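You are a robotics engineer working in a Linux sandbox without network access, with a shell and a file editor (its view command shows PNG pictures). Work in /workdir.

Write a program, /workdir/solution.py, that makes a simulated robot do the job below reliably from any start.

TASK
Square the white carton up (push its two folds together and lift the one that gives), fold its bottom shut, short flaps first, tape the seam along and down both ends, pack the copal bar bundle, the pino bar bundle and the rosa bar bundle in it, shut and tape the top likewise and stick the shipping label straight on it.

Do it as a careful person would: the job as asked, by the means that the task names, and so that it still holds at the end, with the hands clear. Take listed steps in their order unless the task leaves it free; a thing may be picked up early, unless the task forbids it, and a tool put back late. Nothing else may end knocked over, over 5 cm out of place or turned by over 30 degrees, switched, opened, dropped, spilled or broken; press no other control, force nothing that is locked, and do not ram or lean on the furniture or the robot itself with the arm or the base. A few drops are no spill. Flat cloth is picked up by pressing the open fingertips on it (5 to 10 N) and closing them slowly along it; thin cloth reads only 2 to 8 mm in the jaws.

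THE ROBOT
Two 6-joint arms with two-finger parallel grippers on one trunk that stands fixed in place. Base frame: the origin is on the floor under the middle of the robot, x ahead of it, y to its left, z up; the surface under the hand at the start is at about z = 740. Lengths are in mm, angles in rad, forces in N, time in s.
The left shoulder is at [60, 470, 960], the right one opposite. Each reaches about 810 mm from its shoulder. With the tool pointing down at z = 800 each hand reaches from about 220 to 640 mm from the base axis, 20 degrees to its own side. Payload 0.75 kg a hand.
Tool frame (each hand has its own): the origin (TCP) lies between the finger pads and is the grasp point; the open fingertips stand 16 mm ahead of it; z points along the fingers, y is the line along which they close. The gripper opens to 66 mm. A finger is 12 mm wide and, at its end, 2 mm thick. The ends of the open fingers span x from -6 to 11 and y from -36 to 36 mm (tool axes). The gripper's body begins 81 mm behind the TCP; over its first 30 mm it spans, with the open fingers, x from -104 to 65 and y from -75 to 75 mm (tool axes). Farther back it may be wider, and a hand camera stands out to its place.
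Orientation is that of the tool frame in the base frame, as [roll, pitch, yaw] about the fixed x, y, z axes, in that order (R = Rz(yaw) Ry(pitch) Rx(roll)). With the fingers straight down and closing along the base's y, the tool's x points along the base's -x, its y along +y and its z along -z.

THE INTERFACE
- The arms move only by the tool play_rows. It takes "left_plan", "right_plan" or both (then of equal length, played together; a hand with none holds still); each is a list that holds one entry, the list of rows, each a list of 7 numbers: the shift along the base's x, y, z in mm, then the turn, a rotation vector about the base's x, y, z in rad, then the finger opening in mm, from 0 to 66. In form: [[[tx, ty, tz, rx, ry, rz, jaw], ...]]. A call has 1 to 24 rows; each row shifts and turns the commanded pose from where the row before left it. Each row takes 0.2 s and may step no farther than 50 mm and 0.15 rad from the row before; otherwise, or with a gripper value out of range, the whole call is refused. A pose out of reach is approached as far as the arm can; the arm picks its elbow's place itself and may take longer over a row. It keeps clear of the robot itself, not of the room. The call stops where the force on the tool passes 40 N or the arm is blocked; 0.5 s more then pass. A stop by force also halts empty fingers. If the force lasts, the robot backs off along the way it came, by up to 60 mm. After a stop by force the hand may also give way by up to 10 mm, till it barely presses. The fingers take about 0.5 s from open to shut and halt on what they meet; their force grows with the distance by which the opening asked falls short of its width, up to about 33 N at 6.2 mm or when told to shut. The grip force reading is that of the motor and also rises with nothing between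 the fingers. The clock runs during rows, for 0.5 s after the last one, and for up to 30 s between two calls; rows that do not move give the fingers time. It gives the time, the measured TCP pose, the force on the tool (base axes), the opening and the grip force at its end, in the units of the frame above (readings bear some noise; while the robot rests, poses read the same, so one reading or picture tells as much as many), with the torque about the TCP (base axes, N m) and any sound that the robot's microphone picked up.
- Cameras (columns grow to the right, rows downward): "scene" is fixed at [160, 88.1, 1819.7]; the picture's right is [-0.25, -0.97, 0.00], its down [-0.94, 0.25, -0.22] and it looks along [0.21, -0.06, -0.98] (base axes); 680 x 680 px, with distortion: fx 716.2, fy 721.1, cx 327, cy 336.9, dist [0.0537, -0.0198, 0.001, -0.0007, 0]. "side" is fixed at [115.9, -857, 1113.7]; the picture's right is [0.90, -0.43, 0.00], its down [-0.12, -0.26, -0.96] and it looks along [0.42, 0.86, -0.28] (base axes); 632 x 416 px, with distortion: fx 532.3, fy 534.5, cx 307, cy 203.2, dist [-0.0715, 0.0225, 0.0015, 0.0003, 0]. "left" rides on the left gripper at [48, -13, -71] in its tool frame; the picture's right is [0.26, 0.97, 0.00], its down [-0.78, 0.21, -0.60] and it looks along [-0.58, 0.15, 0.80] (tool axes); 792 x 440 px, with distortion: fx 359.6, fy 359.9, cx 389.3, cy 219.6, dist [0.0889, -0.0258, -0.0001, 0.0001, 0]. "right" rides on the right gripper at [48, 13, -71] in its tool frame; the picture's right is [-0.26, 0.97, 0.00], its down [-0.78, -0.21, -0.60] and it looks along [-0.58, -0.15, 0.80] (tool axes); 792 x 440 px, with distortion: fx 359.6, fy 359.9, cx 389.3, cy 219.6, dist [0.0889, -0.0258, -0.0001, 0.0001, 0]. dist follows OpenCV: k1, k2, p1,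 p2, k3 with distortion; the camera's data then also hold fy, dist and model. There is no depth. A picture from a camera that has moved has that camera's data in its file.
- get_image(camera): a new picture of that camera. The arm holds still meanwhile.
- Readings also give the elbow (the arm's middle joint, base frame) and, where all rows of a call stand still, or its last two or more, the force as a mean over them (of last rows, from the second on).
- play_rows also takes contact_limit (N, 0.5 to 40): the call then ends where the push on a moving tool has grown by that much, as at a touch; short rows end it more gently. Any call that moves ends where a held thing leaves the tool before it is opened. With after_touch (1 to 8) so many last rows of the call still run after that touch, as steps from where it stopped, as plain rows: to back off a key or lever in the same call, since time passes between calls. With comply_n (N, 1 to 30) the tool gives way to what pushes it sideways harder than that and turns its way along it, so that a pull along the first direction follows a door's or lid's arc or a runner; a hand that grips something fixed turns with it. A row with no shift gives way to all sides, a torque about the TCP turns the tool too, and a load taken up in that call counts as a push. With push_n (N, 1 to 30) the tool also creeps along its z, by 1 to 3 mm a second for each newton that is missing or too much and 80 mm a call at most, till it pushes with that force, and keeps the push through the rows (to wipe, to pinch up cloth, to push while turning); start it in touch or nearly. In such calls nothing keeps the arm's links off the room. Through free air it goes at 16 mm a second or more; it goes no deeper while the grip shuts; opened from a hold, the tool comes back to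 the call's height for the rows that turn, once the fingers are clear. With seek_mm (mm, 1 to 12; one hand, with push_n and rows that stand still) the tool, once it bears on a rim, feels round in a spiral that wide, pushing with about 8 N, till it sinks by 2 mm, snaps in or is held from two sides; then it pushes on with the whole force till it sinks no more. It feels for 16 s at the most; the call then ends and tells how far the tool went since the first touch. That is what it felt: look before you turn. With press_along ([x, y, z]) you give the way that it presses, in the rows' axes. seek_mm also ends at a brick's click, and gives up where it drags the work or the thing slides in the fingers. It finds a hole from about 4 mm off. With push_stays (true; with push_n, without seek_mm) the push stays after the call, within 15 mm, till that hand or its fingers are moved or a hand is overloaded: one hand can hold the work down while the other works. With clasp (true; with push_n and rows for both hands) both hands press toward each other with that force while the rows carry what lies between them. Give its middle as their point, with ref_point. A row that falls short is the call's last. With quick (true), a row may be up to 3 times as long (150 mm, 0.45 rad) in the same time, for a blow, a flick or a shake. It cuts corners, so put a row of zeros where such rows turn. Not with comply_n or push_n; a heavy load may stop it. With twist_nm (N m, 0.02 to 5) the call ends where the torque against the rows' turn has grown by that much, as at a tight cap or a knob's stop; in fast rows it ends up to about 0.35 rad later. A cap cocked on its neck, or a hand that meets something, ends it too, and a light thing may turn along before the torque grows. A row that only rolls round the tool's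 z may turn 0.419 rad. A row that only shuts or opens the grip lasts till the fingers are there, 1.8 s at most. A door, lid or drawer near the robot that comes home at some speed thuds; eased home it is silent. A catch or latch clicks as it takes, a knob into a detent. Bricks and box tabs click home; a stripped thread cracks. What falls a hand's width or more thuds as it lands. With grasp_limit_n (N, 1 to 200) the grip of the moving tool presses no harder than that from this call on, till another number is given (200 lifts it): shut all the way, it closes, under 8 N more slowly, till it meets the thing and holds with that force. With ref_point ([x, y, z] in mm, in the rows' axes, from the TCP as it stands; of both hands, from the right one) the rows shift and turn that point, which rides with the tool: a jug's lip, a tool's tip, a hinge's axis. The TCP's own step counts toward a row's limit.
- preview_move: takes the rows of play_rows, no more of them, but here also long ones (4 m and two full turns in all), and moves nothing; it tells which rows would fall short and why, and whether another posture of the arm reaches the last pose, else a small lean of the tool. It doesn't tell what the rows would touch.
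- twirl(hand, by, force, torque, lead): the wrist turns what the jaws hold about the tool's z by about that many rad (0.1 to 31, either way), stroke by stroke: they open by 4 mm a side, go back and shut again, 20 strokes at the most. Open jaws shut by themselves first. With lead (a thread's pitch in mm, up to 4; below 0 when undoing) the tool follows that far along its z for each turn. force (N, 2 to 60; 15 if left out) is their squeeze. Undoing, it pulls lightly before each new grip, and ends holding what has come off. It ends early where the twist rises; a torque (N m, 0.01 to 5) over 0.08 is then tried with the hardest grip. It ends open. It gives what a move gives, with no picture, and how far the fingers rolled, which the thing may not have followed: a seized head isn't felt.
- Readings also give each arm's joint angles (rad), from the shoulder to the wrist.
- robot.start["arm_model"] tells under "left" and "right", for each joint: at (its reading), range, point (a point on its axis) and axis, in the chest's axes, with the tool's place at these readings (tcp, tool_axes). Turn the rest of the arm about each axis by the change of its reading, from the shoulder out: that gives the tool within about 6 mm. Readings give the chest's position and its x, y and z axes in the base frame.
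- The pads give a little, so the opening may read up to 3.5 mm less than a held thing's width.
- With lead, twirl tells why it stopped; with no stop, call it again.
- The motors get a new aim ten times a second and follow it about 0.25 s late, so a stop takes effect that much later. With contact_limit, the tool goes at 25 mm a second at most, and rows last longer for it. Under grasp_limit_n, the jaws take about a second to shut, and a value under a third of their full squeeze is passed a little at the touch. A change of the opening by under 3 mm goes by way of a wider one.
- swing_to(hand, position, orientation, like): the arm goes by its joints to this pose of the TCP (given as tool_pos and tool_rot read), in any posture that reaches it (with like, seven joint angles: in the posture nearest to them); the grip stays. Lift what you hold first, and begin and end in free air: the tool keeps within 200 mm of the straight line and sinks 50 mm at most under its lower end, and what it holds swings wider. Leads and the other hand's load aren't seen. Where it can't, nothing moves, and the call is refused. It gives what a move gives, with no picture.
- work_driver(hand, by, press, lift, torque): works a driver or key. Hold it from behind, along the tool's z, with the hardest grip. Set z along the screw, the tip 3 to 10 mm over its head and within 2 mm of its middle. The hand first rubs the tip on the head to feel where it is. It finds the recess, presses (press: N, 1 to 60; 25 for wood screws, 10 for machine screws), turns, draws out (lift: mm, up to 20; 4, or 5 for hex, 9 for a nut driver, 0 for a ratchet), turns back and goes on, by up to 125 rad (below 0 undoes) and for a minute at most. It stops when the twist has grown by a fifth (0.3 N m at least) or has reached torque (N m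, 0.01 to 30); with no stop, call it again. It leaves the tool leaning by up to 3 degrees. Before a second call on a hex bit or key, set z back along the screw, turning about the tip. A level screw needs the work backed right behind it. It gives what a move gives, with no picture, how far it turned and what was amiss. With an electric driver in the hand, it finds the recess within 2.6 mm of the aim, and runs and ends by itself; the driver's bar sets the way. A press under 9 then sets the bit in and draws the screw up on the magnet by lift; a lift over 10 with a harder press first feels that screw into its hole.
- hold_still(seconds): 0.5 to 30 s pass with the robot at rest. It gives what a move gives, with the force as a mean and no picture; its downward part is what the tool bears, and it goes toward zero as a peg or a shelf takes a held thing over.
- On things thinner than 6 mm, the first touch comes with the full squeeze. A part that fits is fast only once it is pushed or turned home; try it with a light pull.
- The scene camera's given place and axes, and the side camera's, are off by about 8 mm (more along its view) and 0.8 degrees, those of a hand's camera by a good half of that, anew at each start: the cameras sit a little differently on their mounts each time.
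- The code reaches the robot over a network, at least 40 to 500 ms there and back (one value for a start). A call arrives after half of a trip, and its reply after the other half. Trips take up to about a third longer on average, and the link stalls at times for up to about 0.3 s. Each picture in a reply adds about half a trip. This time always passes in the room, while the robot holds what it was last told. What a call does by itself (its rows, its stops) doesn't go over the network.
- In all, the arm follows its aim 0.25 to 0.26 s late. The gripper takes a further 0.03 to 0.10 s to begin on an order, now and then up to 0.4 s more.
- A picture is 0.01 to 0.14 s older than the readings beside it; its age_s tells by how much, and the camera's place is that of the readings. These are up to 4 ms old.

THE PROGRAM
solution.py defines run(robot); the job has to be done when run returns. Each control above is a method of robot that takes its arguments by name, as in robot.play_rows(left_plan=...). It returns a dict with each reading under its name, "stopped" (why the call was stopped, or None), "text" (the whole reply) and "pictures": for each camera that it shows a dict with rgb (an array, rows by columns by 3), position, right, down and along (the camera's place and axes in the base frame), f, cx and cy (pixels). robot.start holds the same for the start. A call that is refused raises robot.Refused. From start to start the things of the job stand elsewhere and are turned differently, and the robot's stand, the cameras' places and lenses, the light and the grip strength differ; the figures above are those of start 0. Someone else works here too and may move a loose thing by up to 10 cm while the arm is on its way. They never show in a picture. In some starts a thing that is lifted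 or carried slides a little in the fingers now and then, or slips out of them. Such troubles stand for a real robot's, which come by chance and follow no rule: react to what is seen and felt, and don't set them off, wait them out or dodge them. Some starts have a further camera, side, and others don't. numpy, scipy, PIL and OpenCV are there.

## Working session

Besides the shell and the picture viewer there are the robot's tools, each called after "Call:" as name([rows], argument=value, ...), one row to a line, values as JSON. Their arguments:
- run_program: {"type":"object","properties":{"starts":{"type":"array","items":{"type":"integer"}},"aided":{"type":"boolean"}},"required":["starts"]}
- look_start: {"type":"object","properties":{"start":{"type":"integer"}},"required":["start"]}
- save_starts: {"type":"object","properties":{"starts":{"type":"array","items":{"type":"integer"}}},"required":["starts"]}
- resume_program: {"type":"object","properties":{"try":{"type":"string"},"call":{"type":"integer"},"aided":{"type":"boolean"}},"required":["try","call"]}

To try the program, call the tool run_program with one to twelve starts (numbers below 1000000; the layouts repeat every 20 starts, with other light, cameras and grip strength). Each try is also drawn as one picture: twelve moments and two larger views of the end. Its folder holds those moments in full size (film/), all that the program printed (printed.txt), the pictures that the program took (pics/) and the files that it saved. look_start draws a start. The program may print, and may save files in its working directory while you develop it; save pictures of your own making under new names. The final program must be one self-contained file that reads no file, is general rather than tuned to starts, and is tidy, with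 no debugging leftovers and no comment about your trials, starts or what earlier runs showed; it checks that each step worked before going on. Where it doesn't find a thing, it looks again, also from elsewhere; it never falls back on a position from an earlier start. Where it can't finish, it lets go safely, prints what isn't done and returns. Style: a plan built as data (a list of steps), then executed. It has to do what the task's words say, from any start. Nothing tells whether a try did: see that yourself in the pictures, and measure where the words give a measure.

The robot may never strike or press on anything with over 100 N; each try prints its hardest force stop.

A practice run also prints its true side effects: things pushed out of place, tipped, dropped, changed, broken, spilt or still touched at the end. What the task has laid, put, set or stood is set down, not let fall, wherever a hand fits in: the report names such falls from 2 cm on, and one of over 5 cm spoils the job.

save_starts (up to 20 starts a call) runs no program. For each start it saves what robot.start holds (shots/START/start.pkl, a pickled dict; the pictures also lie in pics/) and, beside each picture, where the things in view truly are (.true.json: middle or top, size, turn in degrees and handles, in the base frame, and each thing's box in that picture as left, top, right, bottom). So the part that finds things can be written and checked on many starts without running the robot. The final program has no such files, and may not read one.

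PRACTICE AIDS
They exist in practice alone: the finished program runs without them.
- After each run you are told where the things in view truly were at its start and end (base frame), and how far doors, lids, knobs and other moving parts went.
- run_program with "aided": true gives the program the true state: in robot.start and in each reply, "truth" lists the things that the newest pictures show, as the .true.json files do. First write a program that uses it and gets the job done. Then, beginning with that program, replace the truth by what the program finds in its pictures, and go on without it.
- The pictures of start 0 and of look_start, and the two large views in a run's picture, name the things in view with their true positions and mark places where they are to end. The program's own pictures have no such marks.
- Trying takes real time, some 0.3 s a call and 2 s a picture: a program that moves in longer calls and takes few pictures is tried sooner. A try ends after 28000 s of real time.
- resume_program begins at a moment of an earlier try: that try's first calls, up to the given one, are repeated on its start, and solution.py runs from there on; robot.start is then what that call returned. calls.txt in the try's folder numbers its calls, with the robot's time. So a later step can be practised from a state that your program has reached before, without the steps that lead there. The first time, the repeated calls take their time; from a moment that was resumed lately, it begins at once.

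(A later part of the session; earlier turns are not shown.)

Call:
run_program(starts=[68,69,70,72,73,74,75,76,77,79], aided=true)

```text
start 68: the program ran to its end; ended at 900 s after 490 calls; force stops 0; side effects: none; picture: runs/074_start68/film.png
truly, at the start (base frame, mm): white carton middle [410.0, -164.0, 742.0], turned -118.0 degrees; copal bar bundle middle [386.0, 20.0, 753.0], turned -86.0 degrees; white carton inside top [373.0, -145.0, 808.0], turned -118.0 degrees; pino bar bundle middle [423.0, 98.0, 753.0], turned -93.0 degrees; rosa bar bundle middle [419.0, 229.0, 753.0], turned 135.0 degrees; shipping label middle [614.0, 134.0, 815.0], turned -105.0 degrees; white carton left bottom flap middle [360.0, -93.0, 748.0], turned to 0.0 degrees (shut 90.0, open 0.0); white carton front bottom flap middle [338.0, -126.0, 742.0], turned to 0.0 degrees (shut 90.0, open 0.0); white carton back bottom flap middle [278.0, -241.0, 750.0], turned to 0.0 degrees (shut 90.0, open 0.0); white carton left wall middle [429.0, -129.0, 748.0], turned to 2.0 degrees (shut 90.0, open 0.0); white carton back wall middle [350.0, -279.0, 750.0], turned to 178.0 degrees (shut 90.0, open 0.0); white carton right bottom flap middle [263.0, -279.0, 744.0], turned to -0.0 degrees (shut 90.0, open 0.0); white carton left top flap middle [497.0, -165.0, 748.0], turned to 0.0 degrees (shut 90.0, open 0.0); white carton front top flap middle [482.0, -202.0, 742.0], turned to 0.0 degrees (shut 90.0, open 0.0); white carton back top flap middle [422.0, -317.0, 750.0], turned to 0.0 degrees (shut 90.0, open 0.0); label feeder middle [651.0, 125.0, 777.0], turned -105.0 degrees
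truly, at the end (base frame, mm): white carton middle [301.0, -199.0, 790.0], turned 131.0 degrees; pino bar bundle middle [381.0, -116.0, 760.0], turned -139.0 degrees; shipping label middle [322.0, -169.0, 840.0], turned -139.0 degrees; red tape gun middle [475.0, -505.0, 769.0], turned 28.0 degrees; clear sliding lid middle [415.0, 668.0, 749.0], turned -90.0 degrees; white carton left top flap middle [398.0, -210.0, 834.0], turned to 90.0 degrees (shut 90.0, open 0.0); white carton front top flap middle [326.0, -177.0, 838.0], turned to 90.4 degrees (shut 90.0, open 0.0); white carton left wall middle [421.0, -234.0, 790.0], turned to 88.3 degrees (shut 90.0, open 0.0); white carton back top flap middle [374.0, -130.0, 838.0], turned to 90.2 degrees (shut 90.0, open 0.0)
truly, parts that move: white carton left bottom flap turns from 90 (shut) to 0 (open) degrees: 0 at the start, -0.6 to 146.6 on the way, 89.7 at the end; white carton front bottom flap turns from 90 (shut) to 0 (open) degrees: 0 at the start, -0.9 to 90.4 on the way, 90 at the end; white carton back bottom flap turns from 90 (shut) to 0 (open) degrees: 0 at the start, -1.4 to 90.4 on the way, 90 at the end; white carton left wall turns from 90 (shut) to 0 (open) degrees: 2 at the start, 2 to 135 on the way, 88.3 at the end; white carton back wall turns from 90 (shut) to 0 (open) degrees: 178 at the start, 45 to 178 on the way, 91.7 at the end; white carton right bottom flap turns from 90 (shut) to 0 (open) degrees: -0 at the start, -2.4 to 151.9 on the way, 89.8 at the end; white carton left top flap turns from 90 (shut) to 0 (open) degrees: 0 at the start, 0 to 146.4 on the way, 90 at the end; white carton front top flap turns from 90 (shut) to 0 (open) degrees: 0 at the start, -78.3 to 90.5 on the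 way, 90.4 at the end

start 69: the program ran to its end; ended at 1218 s after 572 calls; force stops 0; side effects: none; picture: runs/074_start69/film.png
truly, at the start (base frame, mm): white carton middle [371.0, -207.0, 742.0], turned -60.0 degrees; copal bar bundle middle [370.0, -26.0, 753.0], turned -81.0 degrees; white carton inside top [335.0, -229.0, 808.0], turned -60.0 degrees; pino bar bundle middle [296.0, 41.0, 753.0], turned -91.0 degrees; rosa bar bundle middle [332.0, 183.0, 753.0], turned 60.0 degrees; shipping label middle [537.0, 45.0, 815.0], turned -89.0 degrees; white carton back wall middle [437.0, -319.0, 750.0], turned to 178.0 degrees (shut 90.0, open 0.0); white carton back bottom flap middle [367.0, -361.0, 750.0], turned to 0.0 degrees (shut 90.0, open 0.0); white carton right wall middle [457.0, -354.0, 744.0], turned to 2.0 degrees (shut 90.0, open 0.0); white carton back top flap middle [507.0, -278.0, 750.0], turned to 0.0 degrees (shut 90.0, open 0.0); white carton right bottom flap middle [391.0, -393.0, 744.0], turned to -0.0 degrees (shut 90.0, open 0.0); white carton front bottom flap middle [301.0, -249.0, 742.0], turned to 0.0 degrees (shut 90.0, open 0.0); white carton left wall middle [351.0, -173.0, 748.0], turned to 2.0 degrees (shut 90.0, open 0.0); white carton left bottom flap middle [284.0, -212.0, 748.0], turned to 0.0 degrees (shut 90.0, open 0.0); white carton front top flap middle [441.0, -166.0, 742.0], turned to 0.0 degrees (shut 90.0, open 0.0); white carton left top flap middle [417.0, -134.0, 748.0], turned to 0.0 degrees (shut 90.0, open 0.0)
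truly, at the end (base frame, mm): white carton middle [314.0, -230.0, 790.0], turned 133.0 degrees; pino bar bundle middle [397.0, -152.0, 760.0], turned -137.0 degrees; shipping label middle [337.0, -204.0, 840.0], turned -137.0 degrees; red tape gun middle [383.0, -572.0, 769.0], turned 29.0 degrees; clear sliding lid middle [315.0, 618.0, 749.0], turned -90.0 degrees; white carton left top flap middle [410.0, -238.0, 834.0], turned to 91.0 degrees (shut 90.0, open 0.0); white carton front top flap middle [338.0, -208.0, 838.0], turned to 90.1 degrees (shut 90.0, open 0.0); canela bar bundle middle [485.0, 613.0, 757.0], turned 0.0 degrees; white carton left wall middle [433.0, -261.0, 790.0], turned to 87.4 degrees (shut 90.0, open 0.0); white carton back top flap middle [383.0, -158.0, 838.0], turned to 90.3 degrees (shut 90.0, open 0.0); white carton front bottom flap middle [338.0, -208.0, 742.0], turned to 90.0 degrees (shut 90.0, open 0.0); white carton right top flap middle [311.0, -128.0, 833.0], turned to 92.0 degrees (shut 90.0, open 0.0)
truly, parts that move: white carton back wall turns from 90 (shut) to 0 (open) degrees: 178 at the start, 45 to 178 on the way, 92.6 at the end; white carton back bottom flap turns from 90 (shut) to 0 (open) degrees: 0 at the start, -0.3 to 90.4 on the way, 90 at the end; white carton right wall turns from 90 (shut) to 0 (open) degrees: 2 at the start, 2 to 135 on the way, 87.4 at the end; white carton back top flap turns from 90 (shut) to 0 (open) degrees: 0 at the start, -73.5 to 90.5 on the way, 90.3 at the end; white carton right bottom flap turns from 90 (shut) to 0 (open) degrees: -0 at the start, -1.4 to 152.9 on the way, 89.7 at the end; white carton front bottom flap turns from 90 (shut) to 0 (open) degrees: 0 at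 the start, -0.3 to 90.4 on the way, 90 at the end; white carton left wall turns from 90 (shut) to 0 (open) degrees: 2 at the start, 2 to 135 on the way, 87.4 at the end; white carton left bottom flap turns from 90 (shut) to 0 (open) degrees: 0 at the start, -1 to 146.3 on the way, 89.6 at the end

start 70: the program ran to its end; ended at 1005 s after 482 calls; force stops 0; side effects: none; picture: runs/074_start70/film.png
truly, at the start (base frame, mm): white carton middle [293.0, -84.0, 742.0], turned -73.0 degrees; copal bar bundle middle [321.0, 84.0, 753.0], turned -96.0 degrees; white carton inside top [253.0, -96.0, 808.0], turned -73.0 degrees; pino bar bundle middle [318.0, 175.0, 753.0], turned -91.0 degrees; rosa bar bundle middle [381.0, 284.0, 753.0], turned -94.0 degrees; shipping label middle [500.0, 154.0, 815.0], turned -77.0 degrees; label feeder middle [537.0, 162.0, 777.0], turned -77.0 degrees; white carton left wall middle [281.0, -45.0, 748.0], turned to 2.0 degrees (shut 90.0, open 0.0); white carton left bottom flap middle [207.0, -68.0, 748.0], turned to 0.0 degrees (shut 90.0, open 0.0); white carton left top flap middle [355.0, -23.0, 748.0], turned to 0.0 degrees (shut 90.0, open 0.0); white carton front bottom flap middle [215.0, -107.0, 742.0], turned to 0.0 degrees (shut 90.0, open 0.0); white carton front top flap middle [371.0, -60.0, 742.0], turned to 0.0 degrees (shut 90.0, open 0.0); white carton back wall middle [330.0, -208.0, 750.0], turned to 178.0 degrees (shut 90.0, open 0.0); white carton back bottom flap middle [252.0, -232.0, 750.0], turned to 0.0 degrees (shut 90.0, open 0.0); white carton back top flap middle [408.0, -185.0, 750.0], turned to 0.0 degrees (shut 90.0, open 0.0); leaflet middle [614.0, -179.0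, 873.0], turned -89.0 degrees
truly, at the end (base frame, mm): white carton middle [278.0, -228.0, 790.0], turned 124.0 degrees; shipping label middle [306.0, -201.0, 840.0], turned -145.0 degrees; red tape gun middle [393.0, -503.0, 769.0], turned -18.0 degrees; white carton left top flap middle [371.0, -249.0, 834.0], turned to 90.0 degrees (shut 90.0, open 0.0); white carton left wall middle [391.0, -275.0, 790.0], turned to 87.1 degrees (shut 90.0, open 0.0); white carton front top flap middle [305.0, -209.0, 838.0], turned to 90.3 degrees (shut 90.0, open 0.0); white carton back top flap middle [357.0, -166.0, 838.0], turned to 90.3 degrees (shut 90.0, open 0.0); white carton right top flap middle [291.0, -126.0, 833.0], turned to 91.7 degrees (shut 90.0, open 0.0)
truly, parts that move: white carton left wall turns from 90 (shut) to 0 (open) degrees: 2 at the start, 2 to 135 on the way, 87.1 at the end; white carton left bottom flap turns from 90 (shut) to 0 (open) degrees: 0 at the start, 0 to 146.1 on the way, 89.6 at the end; white carton left top flap turns from 90 (shut) to 0 (open) degrees: 0 at the start, 0 to 146.7 on the way, 90 at the end; white carton front bottom flap turns from 90 (shut) to 0 (open) degrees: 0 at the start, -0.6 to 90.4 on the way, 90 at the end; white carton front top flap turns from 90 (shut) to 0 (open) degrees: 0 at the start, -73 to 90.3 on the way, 90.3 at the end; white carton back wall turns from 90 (shut) to 0 (open) degrees: 178 at the start, 45 to 178 on the way, 92.9 at the end; white carton back bottom flap turns from 90 (shut) to 0 (open) degrees: 0 at the start, 0 to 90.4 on the way, 90 at the end; white carton back top flap turns from 90 (shut) to 0 (open) degrees: 0 at the start, -76.3 to 90.4 on the way, 90.3 at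 the end

start 72: the program ran to its end; ended at 596 s after 284 calls; force stops 0; side effects: none; picture: runs/074_start72/film.png
truly, at the start (base frame, mm): white carton middle [446.0, -233.0, 742.0], turned -80.0 degrees; copal bar bundle middle [343.0, -68.0, 753.0], turned -93.0 degrees; white carton inside top [405.0, -241.0, 808.0], turned -80.0 degrees; pino bar bundle middle [360.0, 3.0, 753.0], turned -99.0 degrees; rosa bar bundle middle [330.0, 161.0, 753.0], turned 55.0 degrees; shipping label middle [516.0, -31.0, 815.0], turned -79.0 degrees; white carton front bottom flap middle [366.0, -248.0, 742.0], turned to 0.0 degrees (shut 90.0, open 0.0); white carton left bottom flap middle [363.0, -207.0, 748.0], turned to 0.0 degrees (shut 90.0, open 0.0); white carton back bottom flap middle [389.0, -375.0, 750.0], turned to 0.0 degrees (shut 90.0, open 0.0); white carton left wall middle [439.0, -194.0, 748.0], turned to 2.0 degrees (shut 90.0, open 0.0); white carton back wall middle [469.0, -361.0, 750.0], turned to 178.0 degrees (shut 90.0, open 0.0); white carton right bottom flap middle [400.0, -414.0, 744.0], turned to -0.0 degrees (shut 90.0, open 0.0); white carton front top flap middle [526.0, -219.0, 742.0], turned to 0.0 degrees (shut 90.0, open 0.0); white carton left top flap middle [515.0, -180.0, 748.0], turned to 0.0 degrees (shut 90.0, open 0.0); white carton back top flap middle [549.0, -347.0, 750.0], turned to 0.0 degrees (shut 90.0, open 0.0); label feeder middle [553.0, -24.0, 777.0], turned -79.0 degrees
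truly, at the end (base frame, mm): white carton middle [412.0, -108.0, 854.0], turned 137.0 degrees; copal bar bundle middle [458.0, 245.0, 753.0], turned -116.0 degrees; white carton inside top [367.0, -157.0, 896.0], turned 137.0 degrees; pino bar bundle middle [557.0, 141.0, 753.0], turned -91.0 degrees; rosa bar bundle middle [360.0, 214.0, 753.0], turned 64.0 degrees; shipping label middle [516.0, -31.0, 815.0], turned -79.0 degrees; white carton right bottom flap middle [309.0, -106.0, 897.0], turned to 91.8 degrees (shut 90.0, open 0.0); white carton back bottom flap middle [335.0, -183.0, 922.0], turned to 53.2 degrees (shut 90.0, open 0.0); white carton right wall middle [286.0, -83.0, 854.0], turned to 87.2 degrees (shut 90.0, open 0.0); white carton front bottom flap middle [394.0, -128.0, 922.0], turned to 52.6 degrees (shut 90.0, open 0.0); white carton back wall middle [317.0, -202.0, 854.0], turned to 92.8 degrees (shut 90.0, open 0.0); white carton left bottom flap middle [419.0, -204.0, 899.0], turned to 88.6 degrees (shut 90.0, open 0.0); white carton right top flap middle [286.0, -83.0, 777.0], turned to 0.0 degrees (shut 90.0, open 0.0); white carton left wall middle [443.0, -228.0, 854.0], turned to 87.2 degrees (shut 90.0, open 0.0); white carton back top flap middle [317.0, -202.0, 773.0], turned to 0.9 degrees (shut 90.0, open 0.0); white carton front top flap middle [412.0, -109.0, 773.0], turned to 0.9 degrees (shut 90.0, open 0.0)
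truly, parts that move: white carton front bottom flap turns from 90 (shut) to 0 (open) degrees: 0 at the start, 0 to 89.8 on the way, 52.6 at the end; white carton left bottom flap turns from 90 (shut) to 0 (open) degrees: 0 at the start, -0.4 to 146.9 on the way, 88.6 at the end; white carton back bottom flap turns from 90 (shut) to 0 (open) degrees: 0 at the start, 0 to 90.5 on the way, 53.2 at the end; white carton left wall turns from 90 (shut) to 0 (open) degrees: 2 at the start, 2 to 135 on the way, 87.2 at the end; white carton back wall turns from 90 (shut) to 0 (open) degrees: 178 at the start, 45 to 178 on the way, 92.8 at the end; white carton right bottom flap turns from 90 (shut) to 0 (open) degrees: -0 at the start, -1.4 to 152.1 on the way, 91.8 at the end; white carton front top flap turns from 90 (shut) to 0 (open) degrees: 0 at the start, 0 to 1.4 on the way, 0.9 at the end; white carton left top flap turns from 90 (shut) to 0 (open) degrees: 0 at the start, 0 to 0.9 on the way, 0.9 at the end

start 73: the program ran to its end; ended at 984 s after 525 calls; force stops 0; side effects: none; picture: runs/074_start73/film.png
truly, at the start (base frame, mm): white carton middle [449.0, -223.0, 742.0], turned -85.0 degrees; copal bar bundle middle [340.0, -18.0, 753.0], turned -81.0 degrees; white carton inside top [407.0, -227.0, 808.0], turned -85.0 degrees; pino bar bundle middle [363.0, 47.0, 753.0], turned -90.0 degrees; rosa bar bundle middle [366.0, 208.0, 753.0], turned -165.0 degrees; shipping label middle [510.0, 10.0, 815.0], turned -88.0 degrees; white carton left bottom flap middle [368.0, -191.0, 748.0], turned to 0.0 degrees (shut 90.0, open 0.0); white carton front bottom flap middle [368.0, -231.0, 742.0], turned to 0.0 degrees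 (shut 90.0, open 0.0); label feeder middle [548.0, 11.0, 777.0], turned -88.0 degrees; white carton back bottom flap middle [380.0, -360.0, 750.0], turned to 0.0 degrees (shut 90.0, open 0.0); white carton left wall middle [445.0, -183.0, 748.0], turned to 2.0 degrees (shut 90.0, open 0.0); white carton back wall middle [461.0, -353.0, 750.0], turned to 178.0 degrees (shut 90.0, open 0.0); white carton right bottom flap middle [388.0, -400.0, 744.0], turned to -0.0 degrees (shut 90.0, open 0.0); white carton left top flap middle [522.0, -176.0, 748.0], turned to 0.0 degrees (shut 90.0, open 0.0); white carton right wall middle [465.0, -393.0, 744.0], turned to 2.0 degrees (shut 90.0, open 0.0); white carton front top flap middle [530.0, -216.0, 742.0], turned to 0.0 degrees (shut 90.0, open 0.0)
truly, at the end (base frame, mm): white carton middle [308.0, -212.0, 790.0], turned 133.0 degrees; pino bar bundle middle [389.0, -131.0, 760.0], turned -137.0 degrees; shipping label middle [331.0, -185.0, 840.0], turned -136.0 degrees; clear sliding lid middle [365.0, 618.0, 749.0], turned -90.0 degrees; white carton left top flap middle [407.0, -219.0, 834.0], turned to 89.9 degrees (shut 90.0, open 0.0); red tape gun middle [522.0, -564.0, 769.0], turned 13.0 degrees; white carton front top flap middle [332.0, -189.0, 838.0], turned to 90.3 degrees (shut 90.0, open 0.0); canela bar bundle middle [535.0, 613.0, 757.0], turned 0.0 degrees; white carton left wall middle [429.0, -244.0, 790.0], turned to 89.8 degrees (shut 90.0, open 0.0); white carton back top flap middle [380.0, -143.0, 838.0], turned to 90.2 degrees (shut 90.0, open 0.0); white carton front bottom flap middle [332.0, -189.0, 742.0], turned to 90.0 degrees (shut 90.0, open 0.0)
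truly, parts that move: white carton left bottom flap turns from 90 (shut) to 0 (open) degrees: 0 at the start, -0.4 to 146.5 on the way, 89.6 at the end; white carton front bottom flap turns from 90 (shut) to 0 (open) degrees: 0 at the start, -0.4 to 90.4 on the way, 90 at the end; white carton back bottom flap turns from 90 (shut) to 0 (open) degrees: 0 at the start, -0.9 to 90.4 on the way, 90 at the end; white carton left wall turns from 90 (shut) to 0 (open) degrees: 2 at the start, 2 to 135 on the way, 89.8 at the end; white carton back wall turns from 90 (shut) to 0 (open) degrees: 178 at the start, 45 to 178 on the way, 90.2 at the end; white carton right bottom flap turns from 90 (shut) to 0 (open) degrees: -0 at the start, -0.8 to 152.4 on the way, 89.7 at the end; white carton left top flap turns from 90 (shut) to 0 (open) degrees: 0 at the start, -0.5 to 146.8 on the way, 89.9 at the end; white carton right wall turns from 90 (shut) to 0 (open) degrees: 2 at the start, 2 to 135 on the way, 89.8 at the end

start 74: the program ran to its end; ended at 1094 s after 577 calls; force stops 1, the hardest at 40 N; side effects: none; picture: runs/074_start74/film.png
truly, at the start (base frame, mm): white carton middle [423.0, -187.0, 742.0], turned -127.0 degrees; copal bar bundle middle [304.0, -9.0, 753.0], turned -86.0 degrees; white carton inside top [389.0, -162.0, 808.0], turned -127.0 degrees; pino bar bundle middle [387.0, 62.0, 753.0], turned -93.0 degrees; rosa bar bundle middle [384.0, 184.0, 753.0], turned 39.0 degrees; shipping label middle [532.0, 54.0, 815.0], turned -94.0 degrees; white carton back wall middle [345.0, -292.0, 750.0], turned to 178.0 degrees (shut 90.0, open 0.0); white carton back bottom flap middle [280.0, -243.0, 750.0],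 turned to 0.0 degrees (shut 90.0, open 0.0); white carton front bottom flap middle [357.0, -139.0, 742.0], turned to 0.0 degrees (shut 90.0, open 0.0); white carton back top flap middle [411.0, -340.0, 750.0], turned to 0.0 degrees (shut 90.0, open 0.0); white carton left wall middle [447.0, -155.0, 748.0], turned to 2.0 degrees (shut 90.0, open 0.0); white carton left bottom flap middle [384.0, -109.0, 748.0], turned to 0.0 degrees (shut 90.0, open 0.0); white carton front top flap middle [488.0, -236.0, 742.0], turned to 0.0 degrees (shut 90.0, open 0.0); white carton left top flap middle [509.0, -201.0, 748.0], turned to 0.0 degrees (shut 90.0, open 0.0); label feeder middle [570.0, 51.0, 777.0], turned -94.0 degrees; red tape gun middle [398.0, -510.0, 769.0], turned 15.0 degrees
truly, at the end (base frame, mm): white carton middle [282.0, -219.0, 790.0], turned 129.0 degrees; shipping label middle [311.0, -196.0, 840.0], turned -141.0 degrees; red tape gun middle [395.0, -509.0, 769.0], turned 15.0 degrees; white carton left top flap middle [380.0, -235.0, 834.0], turned to 90.0 degrees (shut 90.0, open 0.0); white carton left wall middle [401.0, -260.0, 790.0], turned to 89.3 degrees (shut 90.0, open 0.0); white carton front top flap middle [308.0, -199.0, 838.0], turned to 90.3 degrees (shut 90.0, open 0.0); white carton back top flap middle [360.0, -156.0, 838.0], turned to 90.2 degrees (shut 90.0, open 0.0); white carton right top flap middle [288.0, -119.0, 833.0], turned to 91.6 degrees (shut 90.0, open 0.0)
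truly, parts that move: white carton back wall turns from 90 (shut) to 0 (open) degrees: 178 at the start, 45 to 178 on the way, 90.7 at the end; white carton back bottom flap turns from 90 (shut) to 0 (open) degrees: 0 at the start, -0.2 to 90.4 on the way, 90 at the end; white carton front bottom flap turns from 90 (shut) to 0 (open) degrees: 0 at the start, 0 to 90.4 on the way, 90 at the end; white carton back top flap turns from 90 (shut) to 0 (open) degrees: 0 at the start, -60.3 to 90.4 on the way, 90.2 at the end; white carton left wall turns from 90 (shut) to 0 (open) degrees: 2 at the start, 2 to 135 on the way, 89.3 at the end; white carton left bottom flap turns from 90 (shut) to 0 (open) degrees: 0 at the start, -1.2 to 146.6 on the way, 89.6 at the end; white carton front top flap turns from 90 (shut) to 0 (open) degrees: 0 at the start, -63.8 to 90.5 on the way, 90.3 at the end; white carton left top flap turns from 90 (shut) to 0 (open) degrees: 0 at the start, 0 to 146.9 on the way, 90 at the end

start 75: the program ran to its end; ended at 603 s after 341 calls; force stops 0; side effects: none; picture: runs/074_start75/film.png
truly, at the start (base frame, mm): white carton middle [321.0, -147.0, 742.0], turned -102.0 degrees; copal bar bundle middle [371.0, 21.0, 753.0], turned -90.0 degrees; white carton inside top [280.0, -139.0, 808.0], turned -102.0 degrees; pino bar bundle middle [362.0, 102.0, 753.0], turned -85.0 degrees; rosa bar bundle middle [344.0, 240.0, 753.0], turned 149.0 degrees; shipping label middle [531.0, 178.0, 815.0], turned -116.0 degrees; label feeder middle [565.0, 161.0, 777.0], turned -116.0 degrees; white carton left bottom flap middle [254.0, -92.0, 748.0], turned to 0.0 degrees (shut 90.0, open 0.0); white carton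 left wall middle [330.0, -108.0, 748.0], turned to 2.0 degrees (shut 90.0, open 0.0); white carton front bottom flap middle [242.0, -130.0, 742.0], turned to 0.0 degrees (shut 90.0, open 0.0); white carton left top flap middle [405.0, -124.0, 748.0], turned to 0.0 degrees (shut 90.0, open 0.0); white carton front top flap middle [401.0, -164.0, 742.0], turned to 0.0 degrees (shut 90.0, open 0.0); white carton back bottom flap middle [215.0, -258.0, 750.0], turned to 0.0 degrees (shut 90.0, open 0.0); white carton back wall middle [295.0, -274.0, 750.0], turned to 178.0 degrees (shut 90.0, open 0.0); white carton back top flap middle [374.0, -291.0, 750.0], turned to 0.0 degrees (shut 90.0, open 0.0); white carton right bottom flap middle [211.0, -298.0, 744.0], turned to -0.0 degrees (shut 90.0, open 0.0)
truly, at the end (base frame, mm): white carton middle [277.0, -97.0, 790.0], turned 106.0 degrees; copal bar bundle middle [318.0, 352.0, 753.0], turned -65.0 degrees; white carton inside top [341.0, -78.0, 748.0], turned 106.0 degrees; pino bar bundle middle [459.0, 249.0, 753.0], turned 180.0 degrees; rosa bar bundle middle [344.0, 240.0, 753.0], turned 149.0 degrees; shipping label middle [531.0, 178.0, 815.0], turned -116.0 degrees; white carton right top flap middle [310.0, 26.0, 867.0], turned to 0.0 degrees (shut 90.0, open 0.0); white carton front top flap middle [276.0, -97.0, 871.0], turned to -1.2 degrees (shut 90.0, open 0.0); white carton left top flap middle [369.0, -173.0, 867.0], turned to 11.5 degrees (shut 90.0, open 0.0); white carton right wall middle [310.0, 26.0, 790.0], turned to 88.5 degrees (shut 90.0, open 0.0); white carton back top flap middle [405.0, -56.0, 871.0], turned to -1.4 degrees (shut 90.0, open 0.0); white carton left wall middle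 [371.0, -179.0, 790.0], turned to 88.5 degrees (shut 90.0, open 0.0); white carton right bottom flap middle [320.0, -6.0, 746.0], turned to 89.8 degrees (shut 90.0, open 0.0); white carton back wall middle [404.0, -56.0, 790.0], turned to 91.5 degrees (shut 90.0, open 0.0); white carton left bottom flap middle [361.0, -148.0, 746.0], turned to 89.8 degrees (shut 90.0, open 0.0); white carton front bottom flap middle [309.0, -88.0, 742.0], turned to 90.2 degrees (shut 90.0, open 0.0)
truly, parts that move: white carton left bottom flap turns from 90 (shut) to 0 (open) degrees: 0 at the start, -0.9 to 147 on the way, 89.8 at the end; white carton left wall turns from 90 (shut) to 0 (open) degrees: 2 at the start, 2 to 135 on the way, 88.5 at the end; white carton front bottom flap turns from 90 (shut) to 0 (open) degrees: 0 at the start, -1.3 to 90.4 on the way, 90.2 at the end; white carton left top flap turns from 90 (shut) to 0 (open) degrees: 0 at the start, 0 to 26.7 on the way, 11.5 at the end; white carton front top flap turns from 90 (shut) to 0 (open) degrees: 0 at the start, -1.2 to 2.4 on the way, -1.2 at the end; white carton back bottom flap turns from 90 (shut) to 0 (open) degrees: 0 at the start, -0.4 to 90.4 on the way, 90 at the end; white carton back wall turns from 90 (shut) to 0 (open) degrees: 178 at the start, 45 to 178 on the way, 91.5 at the end; white carton back top flap turns from 90 (shut) to 0 (open) degrees: 0 at the start, -1.4 to 0.5 on the way, -1.4 at the end

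start 76: the program ran to its end; ended at 1044 s after 501 calls; force stops 0; side effects: none; picture: runs/074_start76/film.png
truly, at the start (base frame, mm): white carton middle [384.0, -191.0, 742.0], turned -100.0 degrees; copal bar bundle middle [384.0, -14.0, 753.0], turned -85.0 degrees; white carton inside top [343.0, -183.0, 808.0], turned -100.0 degrees; pino bar bundle middle [347.0, 69.0, 753.0], turned -98.0 degrees; rosa bar bundle middle [360.0, 159.0, 753.0], turned -73.0 degrees; shipping label middle [544.0, 97.0, 815.0], turned -106.0 degrees; white carton left wall middle [391.0, -151.0, 748.0], turned to 2.0 degrees (shut 90.0, open 0.0); white carton front bottom flap middle [304.0, -176.0, 742.0], turned to 0.0 degrees (shut 90.0, open 0.0); white carton back wall middle [360.0, -318.0, 750.0], turned to 178.0 degrees (shut 90.0, open 0.0); white carton left bottom flap middle [315.0, -137.0, 748.0], turned to 0.0 degrees (shut 90.0, open 0.0); white carton back bottom flap middle [280.0, -304.0, 750.0], turned to 0.0 degrees (shut 90.0, open 0.0); white carton front top flap middle [464.0, -205.0, 742.0], turned to 0.0 degrees (shut 90.0, open 0.0); white carton left top flap middle [467.0, -165.0, 748.0], turned to 0.0 degrees (shut 90.0, open 0.0); white carton back top flap middle [440.0, -333.0, 750.0], turned to 0.0 degrees (shut 90.0, open 0.0); white carton right wall middle [353.0, -358.0, 744.0], turned to 2.0 degrees (shut 90.0, open 0.0); white carton right bottom flap middle [277.0, -344.0, 744.0], turned to -0.0 degrees (shut 90.0, open 0.0)
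truly, at the end (base frame, mm): white carton middle [275.0, -229.0, 790.0], turned 126.0 degrees; shipping label middle [302.0, -204.0, 840.0], turned -144.0 degrees; red tape gun middle [412.0, -546.0, 769.0], turned 10.0 degrees; clear sliding lid middle [365.0, 618.0, 749.0], turned -90.0 degrees; white carton left top flap middle [371.0, -248.0, 834.0], turned to 89.9 degrees (shut 90.0, open 0.0); white carton left wall middle [391.0, -274.0, 790.0], turned to 87.9 degrees (shut 90.0, open 0.0); white carton front top flap middle [302.0, -210.0, 838.0], turned to 90.3 degrees (shut 90.0, open 0.0); canela bar bundle middle [535.0, 613.0, 757.0], turned 0.0 degrees; white carton back top flap middle [353.0, -166.0, 838.0], turned to 90.3 degrees (shut 90.0, open 0.0); white carton front bottom flap middle [302.0, -210.0, 742.0], turned to 90.0 degrees (shut 90.0, open 0.0); white carton right top flap middle [285.0, -128.0, 833.0], turned to 91.7 degrees (shut 90.0, open 0.0)
truly, parts that move: white carton left wall turns from 90 (shut) to 0 (open) degrees: 2 at the start, 2 to 135 on the way, 87.9 at the end; white carton front bottom flap turns from 90 (shut) to 0 (open) degrees: 0 at the start, -1 to 90.4 on the way, 90 at the end; white carton back wall turns from 90 (shut) to 0 (open) degrees: 178 at the start, 45 to 178 on the way, 92.1 at the end; white carton left bottom flap turns from 90 (shut) to 0 (open) degrees: 0 at the start, -1.3 to 146.6 on the way, 89.6 at the end; white carton back bottom flap turns from 90 (shut) to 0 (open) degrees: 0 at the start, -0.1 to 90.4 on the way, 90 at the end; white carton front top flap turns from 90 (shut) to 0 (open) degrees: 0 at the start, -74 to 90.4 on the way, 90.3 at the end; white carton left top flap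 turns from 90 (shut) to 0 (open) degrees: 0 at the start, 0 to 147.2 on the way, 89.9 at the end; white carton back top flap turns from 90 (shut) to 0 (open) degrees: 0 at the start, -76.9 to 90.4 on the way, 90.3 at the end

start 77: the program ran to its end; ended at 848 s after 445 calls; force stops 0; side effects: none; picture: runs/074_start77/film.png
truly, at the start (base frame, mm): white carton middle [350.0, -34.0, 742.0], turned -86.0 degrees; copal bar bundle middle [479.0, 112.0, 753.0], turned -94.0 degrees; white carton inside top [308.0, -37.0, 808.0], turned -86.0 degrees; pino bar bundle middle [376.0, 180.0, 753.0], turned -95.0 degrees; rosa bar bundle middle [376.0, 319.0, 753.0], turned -74.0 degrees; shipping label middle [549.0, 239.0, 815.0], turned -108.0 degrees; label feeder middle [585.0, 228.0, 777.0], turned -108.0 degrees; white carton left bottom flap middle [270.0, 1.0, 748.0], turned to 0.0 degrees (shut 90.0, open 0.0); white carton front bottom flap middle [269.0, -39.0, 742.0], turned to 0.0 degrees (shut 90.0, open 0.0); white carton left wall middle [348.0, 6.0, 748.0], turned to 2.0 degrees (shut 90.0, open 0.0); white carton back bottom flap middle [277.0, -169.0, 750.0], turned to 0.0 degrees (shut 90.0, open 0.0); white carton back wall middle [359.0, -163.0, 750.0], turned to 178.0 degrees (shut 90.0, open 0.0); white carton left top flap middle [425.0, 11.0, 748.0], turned to 0.0 degrees (shut 90.0, open 0.0); white carton front top flap middle [431.0, -28.0, 742.0], turned to 0.0 degrees (shut 90.0, open 0.0); white carton right bottom flap middle [284.0, -208.0, 744.0], turned to -0.0 degrees (shut 90.0, open 0.0); white carton right wall middle [361.0, -204.0, 744.0], turned to 2.0 degrees (shut 90.0, open 0.0)
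truly, at the end (base frame, mm): white carton middle [307.0, -194.0, 790.0], turned 133.0 degrees; pino bar bundle middle [385.0, -109.0, 760.0], turned -137.0 degrees; shipping label middle [335.0, -169.0, 840.0], turned -137.0 degrees; red tape gun middle [497.0, -392.0, 769.0], turned -5.0 degrees; white carton left top flap middle [405.0, -201.0, 834.0], turned to 90.0 degrees (shut 90.0, open 0.0); white carton front top flap middle [331.0, -171.0, 838.0], turned to 90.3 degrees (shut 90.0, open 0.0); white carton left wall middle [428.0, -225.0, 790.0], turned to 88.9 degrees (shut 90.0, open 0.0); clear sliding lid middle [365.0, 768.0, 749.0], turned -90.0 degrees; white carton back top flap middle [379.0, -123.0, 838.0], turned to 90.2 degrees (shut 90.0, open 0.0)
truly, parts that move: white carton left bottom flap turns from 90 (shut) to 0 (open) degrees: 0 at the start, -1.1 to 146.5 on the way, 89.6 at the end; white carton front bottom flap turns from 90 (shut) to 0 (open) degrees: 0 at the start, -1.4 to 90.4 on the way, 90 at the end; white carton left wall turns from 90 (shut) to 0 (open) degrees: 2 at the start, 2 to 135 on the way, 88.9 at the end; white carton back bottom flap turns from 90 (shut) to 0 (open) degrees: 0 at the start, -0.1 to 90.4 on the way, 90 at the end; white carton back wall turns from 90 (shut) to 0 (open) degrees: 178 at the start, 45 to 178 on the way, 91.1 at the end; white carton left top flap turns from 90 (shut) to 0 (open) degrees: 0 at the start, 0 to 146.5 on the way, 90 at the end; white carton front top flap turns from 90 (shut) to 0 (open) degrees: 0 at the start, -59.2 to 90.4 on the way, 90.3 at the end; white carton right bottom flap turns from 90 (shut) to 0 (open) degrees: -0 at the start, -1.3 to 151.7 on the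 way, 89.8 at the end

start 79: the program ran to its end; ended at 1186 s after 523 calls; force stops 0; side effects: none; picture: runs/074_start79/film.png
truly, at the start (base frame, mm): white carton middle [356.0, -160.0, 742.0], turned -124.0 degrees; copal bar bundle middle [288.0, 9.0, 753.0], turned -80.0 degrees; white carton inside top [321.0, -137.0, 808.0], turned -124.0 degrees; pino bar bundle middle [332.0, 84.0, 753.0], turned -93.0 degrees; rosa bar bundle middle [302.0, 226.0, 753.0], turned 26.0 degrees; shipping label middle [489.0, 104.0, 815.0], turned -75.0 degrees; label feeder middle [526.0, 113.0, 777.0], turned -75.0 degrees; white carton left bottom flap middle [314.0, -84.0, 748.0], turned to 0.0 degrees (shut 90.0, open 0.0); white carton left wall middle [378.0, -126.0, 748.0], turned to 2.0 degrees (shut 90.0, open 0.0); white carton front bottom flap middle [288.0, -115.0, 742.0], turned to 0.0 degrees (shut 90.0, open 0.0); white carton back bottom flap middle [217.0, -223.0, 750.0], turned to 0.0 degrees (shut 90.0, open 0.0); white carton back wall middle [284.0, -268.0, 750.0], turned to 178.0 degrees (shut 90.0, open 0.0); white carton left top flap middle [443.0, -169.0, 748.0], turned to 0.0 degrees (shut 90.0, open 0.0); white carton front top flap middle [424.0, -205.0, 742.0], turned to 0.0 degrees (shut 90.0, open 0.0); white carton back top flap middle [352.0, -313.0, 750.0], turned to 0.0 degrees (shut 90.0, open 0.0); white carton right wall middle [262.0, -302.0, 744.0], turned to 2.0 degrees (shut 90.0, open 0.0)
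truly, at the end (base frame, mm): white carton middle [273.0, -228.0, 790.0], turned 127.0 degrees; pino bar bundle middle [360.0, -154.0, 760.0], turned -143.0 degrees; shipping label middle [299.0, -205.0, 840.0], turned -142.0 degrees; white carton left top flap middle [368.0, -245.0, 834.0], turned to 89.9 degrees (shut 90.0, open 0.0); clear sliding lid middle [315.0, 668.0, 749.0], turned -90.0 degrees; red tape gun middle [510.0, -510.0, 769.0], turned 4.0 degrees; white carton left wall middle [390.0, -271.0, 790.0], turned to 87.6 degrees (shut 90.0, open 0.0); white carton front top flap middle [300.0, -208.0, 838.0], turned to 90.3 degrees (shut 90.0, open 0.0); canela bar bundle middle [485.0, 663.0, 757.0], turned 0.0 degrees; white carton back top flap middle [350.0, -163.0, 838.0], turned to 90.2 degrees (shut 90.0, open 0.0); white carton front bottom flap middle [300.0, -208.0, 742.0], turned to 90.0 degrees (shut 90.0, open 0.0); white carton right top flap middle [281.0, -126.0, 833.0], turned to 91.3 degrees (shut 90.0, open 0.0)
truly, parts that move: white carton left bottom flap turns from 90 (shut) to 0 (open) degrees: 0 at the start, -0.9 to 146.1 on the way, 89.6 at the end; white carton left wall turns from 90 (shut) to 0 (open) degrees: 2 at the start, 2 to 135 on the way, 87.6 at the end; white carton front bottom flap turns from 90 (shut) to 0 (open) degrees: 0 at the start, -1.5 to 90.4 on the way, 90 at the end; white carton back bottom flap turns from 90 (shut) to 0 (open) degrees: 0 at the start, -0.8 to 90.4 on the way, 90 at the end; white carton back wall turns from 90 (shut) to 0 (open) degrees: 178 at the start, 45 to 178 on the way, 92.4 at the end; white carton left top flap turns from 90 (shut) to 0 (open) degrees: 0 at the start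, 0 to 146.3 on the way, 89.9 at the end; white carton front top flap turns from 90 (shut) to 0 (open) degrees: 0 at the start, -62.8 to 90.4 on the way, 90.3 at the end; white carton back top flap turns from 90 (shut) to 0 (open) degrees: 0 at the start, -60.5 to 90.4 on the way, 90.2 at the end
```

```bash
cd /workdir/dev; ./f 074 200
```

```text
* 074_start68
=31 stick_label #465 832s
see carton #487 [356 -147 -48] k89 z50 o89 f[89 90 90 90] s[7,7,7,7] moved[0 -1 -1] err[0 0 0 0 1 -1 -1 -1 0]
!! The carton is packed,taped and labelled.
END [356 -146 -48] k90 z50 o88 f[90 91 90 90] low [90 90 90 90] copal[-5 -48 8]/1/0 pino[-8 48 8]/-0/0 rosa[-12 0 8]/-0/0 label[-7 -31 100]/-0/0
* 074_start69
=3 make_room #35 57s
see pino #43 [300 36 -2] s[8] moved[0 0 0] err[-1 -1 -1 0]
!!  lay the pino bundle aside: the pino bundle is not in the hand.
=16 turn_over #275 543s [350 -107 -59] k-90 z114 o87 f[90 92 90 90]
see carton #296 [350 -113 -89] k88 z54 o87 f[-2 1 0 6] s[7,7,7,7] moved[0 -6 1] err[-1 0 -1 0 0 -2 1 1 -17] BAD
=29 check_tape #473 980s
see carton #481 [363 -188 -48] k90 z51 o87 f[90 90 90 90] s[7,7] moved[5 -6 2] err[-1 -1 1 0 0 0 -2 0 -1]
!!  check the tape on the top: the tape has gaps.
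=31 stick_label #547 1155s
see carton #569 [362 -187 -48] k90 z51 o88 f[89 90 90 90] s[8] moved[0 1 0] err[0 0 1 0 0 -1 -2 0 -1]
!! The carton is packed,taped and labelled.
END [363 -187 -48] k90 z50 o87 f[90 92 90 91] low [90 90 90 90] copal[-11 -49 8]/-1/0 pino[2 47 8]/0/0 rosa[-9 -4 8]/-1/0 label[-1 -32 100]/0/0
* 074_start70
=6 square_up #77 129s [373 -116 -83]
see carton #83 [373 -116 -83] s[9] moved[-1 0 0] err[0 0 4 0]
!!  square the carton: the fold does not give.
=31 stick_label #457 945s
see carton #479 [335 -186 -55] k90 z51 o87 f[90 90 90 90] s[7,6,7,7] moved[-1 1 0] err[0 0 1 0 0 0 -2 0 0]
!! The carton is packed,taped and labelled.
END [335 -186 -55] k90 z50 o87 f[90 92 90 90] low [90 90 90 90] copal[-2 -48 8]/1/0 pino[-8 48 8]/1/0 rosa[2 -2 8]/1/0 label[-3 -28 100]/1/0
* 074_start72
=12 tape_seam #228 398s [370 -155 -43] k-90 z114 o89 f[90 92 90 91]
heard #237 {'thud': 1}
#237 play_rows | l [338 -132 914] F[-2 4 6] w54 | r [588 -323 1005] F[4 0 1] w0
!!  tape the bottom: a move was cut short (stopped in row 12 (right hand): the held thing left the tool; the commanded pose is now the measured one).
see carton #248 [370 -155 -42] k-89 z115 o87 f[51 91 51 77] s[6,7,7,6,7] moved[1 -1 1] err[0 2 1 0 0 -2 0 -3 -12] BAD
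=8 bring #248 429s [370 -157 -42] k-90 z114 o87 f[53 92 53 89]
!!  place the carton to shut its bottom: there is no room for the carton.
see carton #257 [370 -155 -42] k-89 z115 o87 f[51 91 51 73] s[7,7] moved[0 0 0] err[0 2 1 0 -1 -1 0 -2 -16] BAD
=8 bring #257 473s
!!  place the carton to shut its bottom: there is no room for the carton.
see carton #266 [370 -155 -42] k-89 z115 o87 f[51 91 51 72] s[7,7] moved[0 0 0] err[0 2 1 0 0 -2 0 -3 -17] BAD
=8 bring #266 514s
!!  place the carton to shut its bottom: there is no room for the carton.
see carton #275 [370 -155 -42] k-89 z115 o87 f[51 91 51 71] s[7,7] moved[0 0 0] err[0 2 1 0 -1 -1 0 -3 -17] BAD
=8 bring #275 552s
!!  place the carton to shut its bottom: there is no room for the carton.
see carton #284 [370 -155 -42] k-89 z115 o87 f[51 91 51 72] s[7,7] moved[0 0 0] err[0 2 1 0 0 -2 -1 -2 -17] BAD
!! Not done: place the carton to shut its bottom
END [370 -157 -42] k-90 z114 o87 f[53 92 53 89] low [1 0 1 1] copal[-203 358 0]/17/0 pino[-59 348 0]/42/0 rosa[-254 268 0]/17/0 label[27 194 75]/54/0
* 074_start73
=31 stick_label #500 928s
see carton #522 [355 -165 -47] k89 z51 o90 f[91 90 90 90] s[8] moved[0 2 0] err[0 -1 1 0 0 0 -2 0 0]
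!! The carton is packed,taped and labelled.
END [355 -164 -47] k90 z50 o90 f[90 92 90 90] low [90 90 90 90] copal[0 -48 8]/-0/0 pino[-3 48 8]/-0/0 rosa[1 -2 8]/-0/0 label[-3 -32 100]/1/0
* 074_start74
=6 square_up #144 207s [373 -92 -80]
#163 play_rows | l [344 8 740] F[0 1 -1] w0 | r [399 -329 747] F[1 -2 0] w0
!!  square the carton: a move was cut short (stopped in row 2 (left hand): the force on the tool passed its limit at 40 N (the readings are from after the stop); the commanded pose is now the measured
=31 stick_label #552 1026s
see carton #574 [333 -179 -52] k89 z50 o90 f[90 90 90 90] s[7,7,7,7] moved[0 1 -1] err[0 0 0 0 0 -1 -2 0 0]
!! The carton is packed,taped and labelled.
END [333 -179 -52] k90 z50 o89 f[90 92 90 90] low [90 90 90 90] copal[-5 -48 8]/0/0 pino[-3 47 8]/0/0 rosa[-4 -3 8]/0/0 label[0 -30 100]/0/0
* 074_start75
=16 turn_over #266 474s [349 -108 -60] k-90 z114 o88 f[90 92 90 90]
see carton #287 [351 -111 -90] k88 z50 o88 f[-2 85 3 22] s[7,6,8,8] moved[1 -2 0] err[1 0 -5 0 0 -2 85 3 -2] BAD
see carton #293 [350 -110 -90] k88 z52 o88 f[-3 86 1 23] s[7,7] moved[-1 0 0] err[0 -1 -3 0 0 -4 86 1 -1] BAD
see carton #305 [342 -78 -74] k90 z50 o88 f[-2 76 2 15] s[7,7] moved[-5 4 0] err[0 0 0 0 0 0 76 3 3] BAD
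=17 bring #305 545s [342 -78 -74] k90 z50 o88 f[-1 0 -1 12]
!!  place the carton to pack it: there is no room for the carton.
see carton #314 [342 -78 -74] k90 z50 o88 f[-2 74 1 13] s[7,7] moved[0 0 0] err[0 0 0 0 0 -1 74 3 2] BAD
=17 bring #314 559s
!!  place the carton to pack it: there is no room for the carton.
see carton #323 [342 -78 -74] k90 z50 o88 f[-1 75 1 13] s[7,7] moved[0 0 0] err[0 0 -1 0 0 0 75 2 1] BAD
=17 bring #323 573s
!!  place the carton to pack it: there is no room for the carton.
see carton #332 [342 -78 -74] k90 z49 o88 f[-1 75 1 12] s[7,7] moved[0 0 0] err[0 0 -1 0 0 0 75 2 1] BAD
=17 bring #332 587s
!!  place the carton to pack it: there is no room for the carton.
see carton #341 [342 -78 -74] k89 z49 o88 f[-1 73 1 13] s[7,7] moved[0 0 0] err[0 0 -1 0 0 0 73 2 1] BAD
!! Not done: place the carton to pack it
END [342 -78 -74] k90 z50 o88 f[-1 0 -1 12] low [90 90 90 90] copal[-417 100 0]/-82/0 pino[-279 206 0]/-17/0 rosa[-303 93 0]/-48/0 label[-190 255 75]/47/0
* 074_start76
=16 turn_over #270 531s [349 -110 -60] k-90 z114 o88 f[90 92 90 90]
see carton #291 [353 -110 -90] k88 z54 o87 f[0 0 -1 9] s[8] moved[2 -1 0] err[0 5 -3 0 0 0 0 0 -11] BAD
=31 stick_label #476 977s
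see carton #498 [332 -189 -54] k90 z50 o88 f[90 90 90 90] s[7,7] moved[0 1 0] err[0 1 0 0 0 0 -2 0 0]
!! The carton is packed,taped and labelled.
END [331 -190 -54] k90 z50 o88 f[90 92 90 90] low [90 90 90 90] copal[-2 -48 8]/1/0 pino[-1 47 8]/1/0 rosa[0 0 8]/-0/0 label[-2 -30 100]/-0/0
* 074_start77
=31 stick_label #420 782s
see carton #442 [355 -148 -47] k89 z51 o89 f[90 90 89 90] s[7,7] moved[-1 2 -1] err[-1 0 1 0 0 -1 -2 -1 0]
!! The carton is packed,taped and labelled.
END [356 -147 -47] k90 z50 o89 f[90 92 90 90] low [90 90 90 90] copal[0 -48 8]/1/0 pino[-7 48 8]/-0/0 rosa[-4 0 8]/-0/0 label[2 -29 100]/-0/0
* 074_start79
=31 stick_label #498 1117s
see carton #520 [331 -179 -52] k89 z51 o88 f[89 90 89 90] s[7,7] moved[0 1 0] err[0 1 1 0 0 -1 -1 -1 0]
!! The carton is packed,taped and labelled.
END [331 -180 -52] k90 z50 o88 f[90 91 90 90] low [90 90 90 90] copal[-2 -49 8]/1/0 pino[-4 47 8]/-0/0 rosa[-5 0 8]/-0/0 label[0 -33 100]/1/0
```

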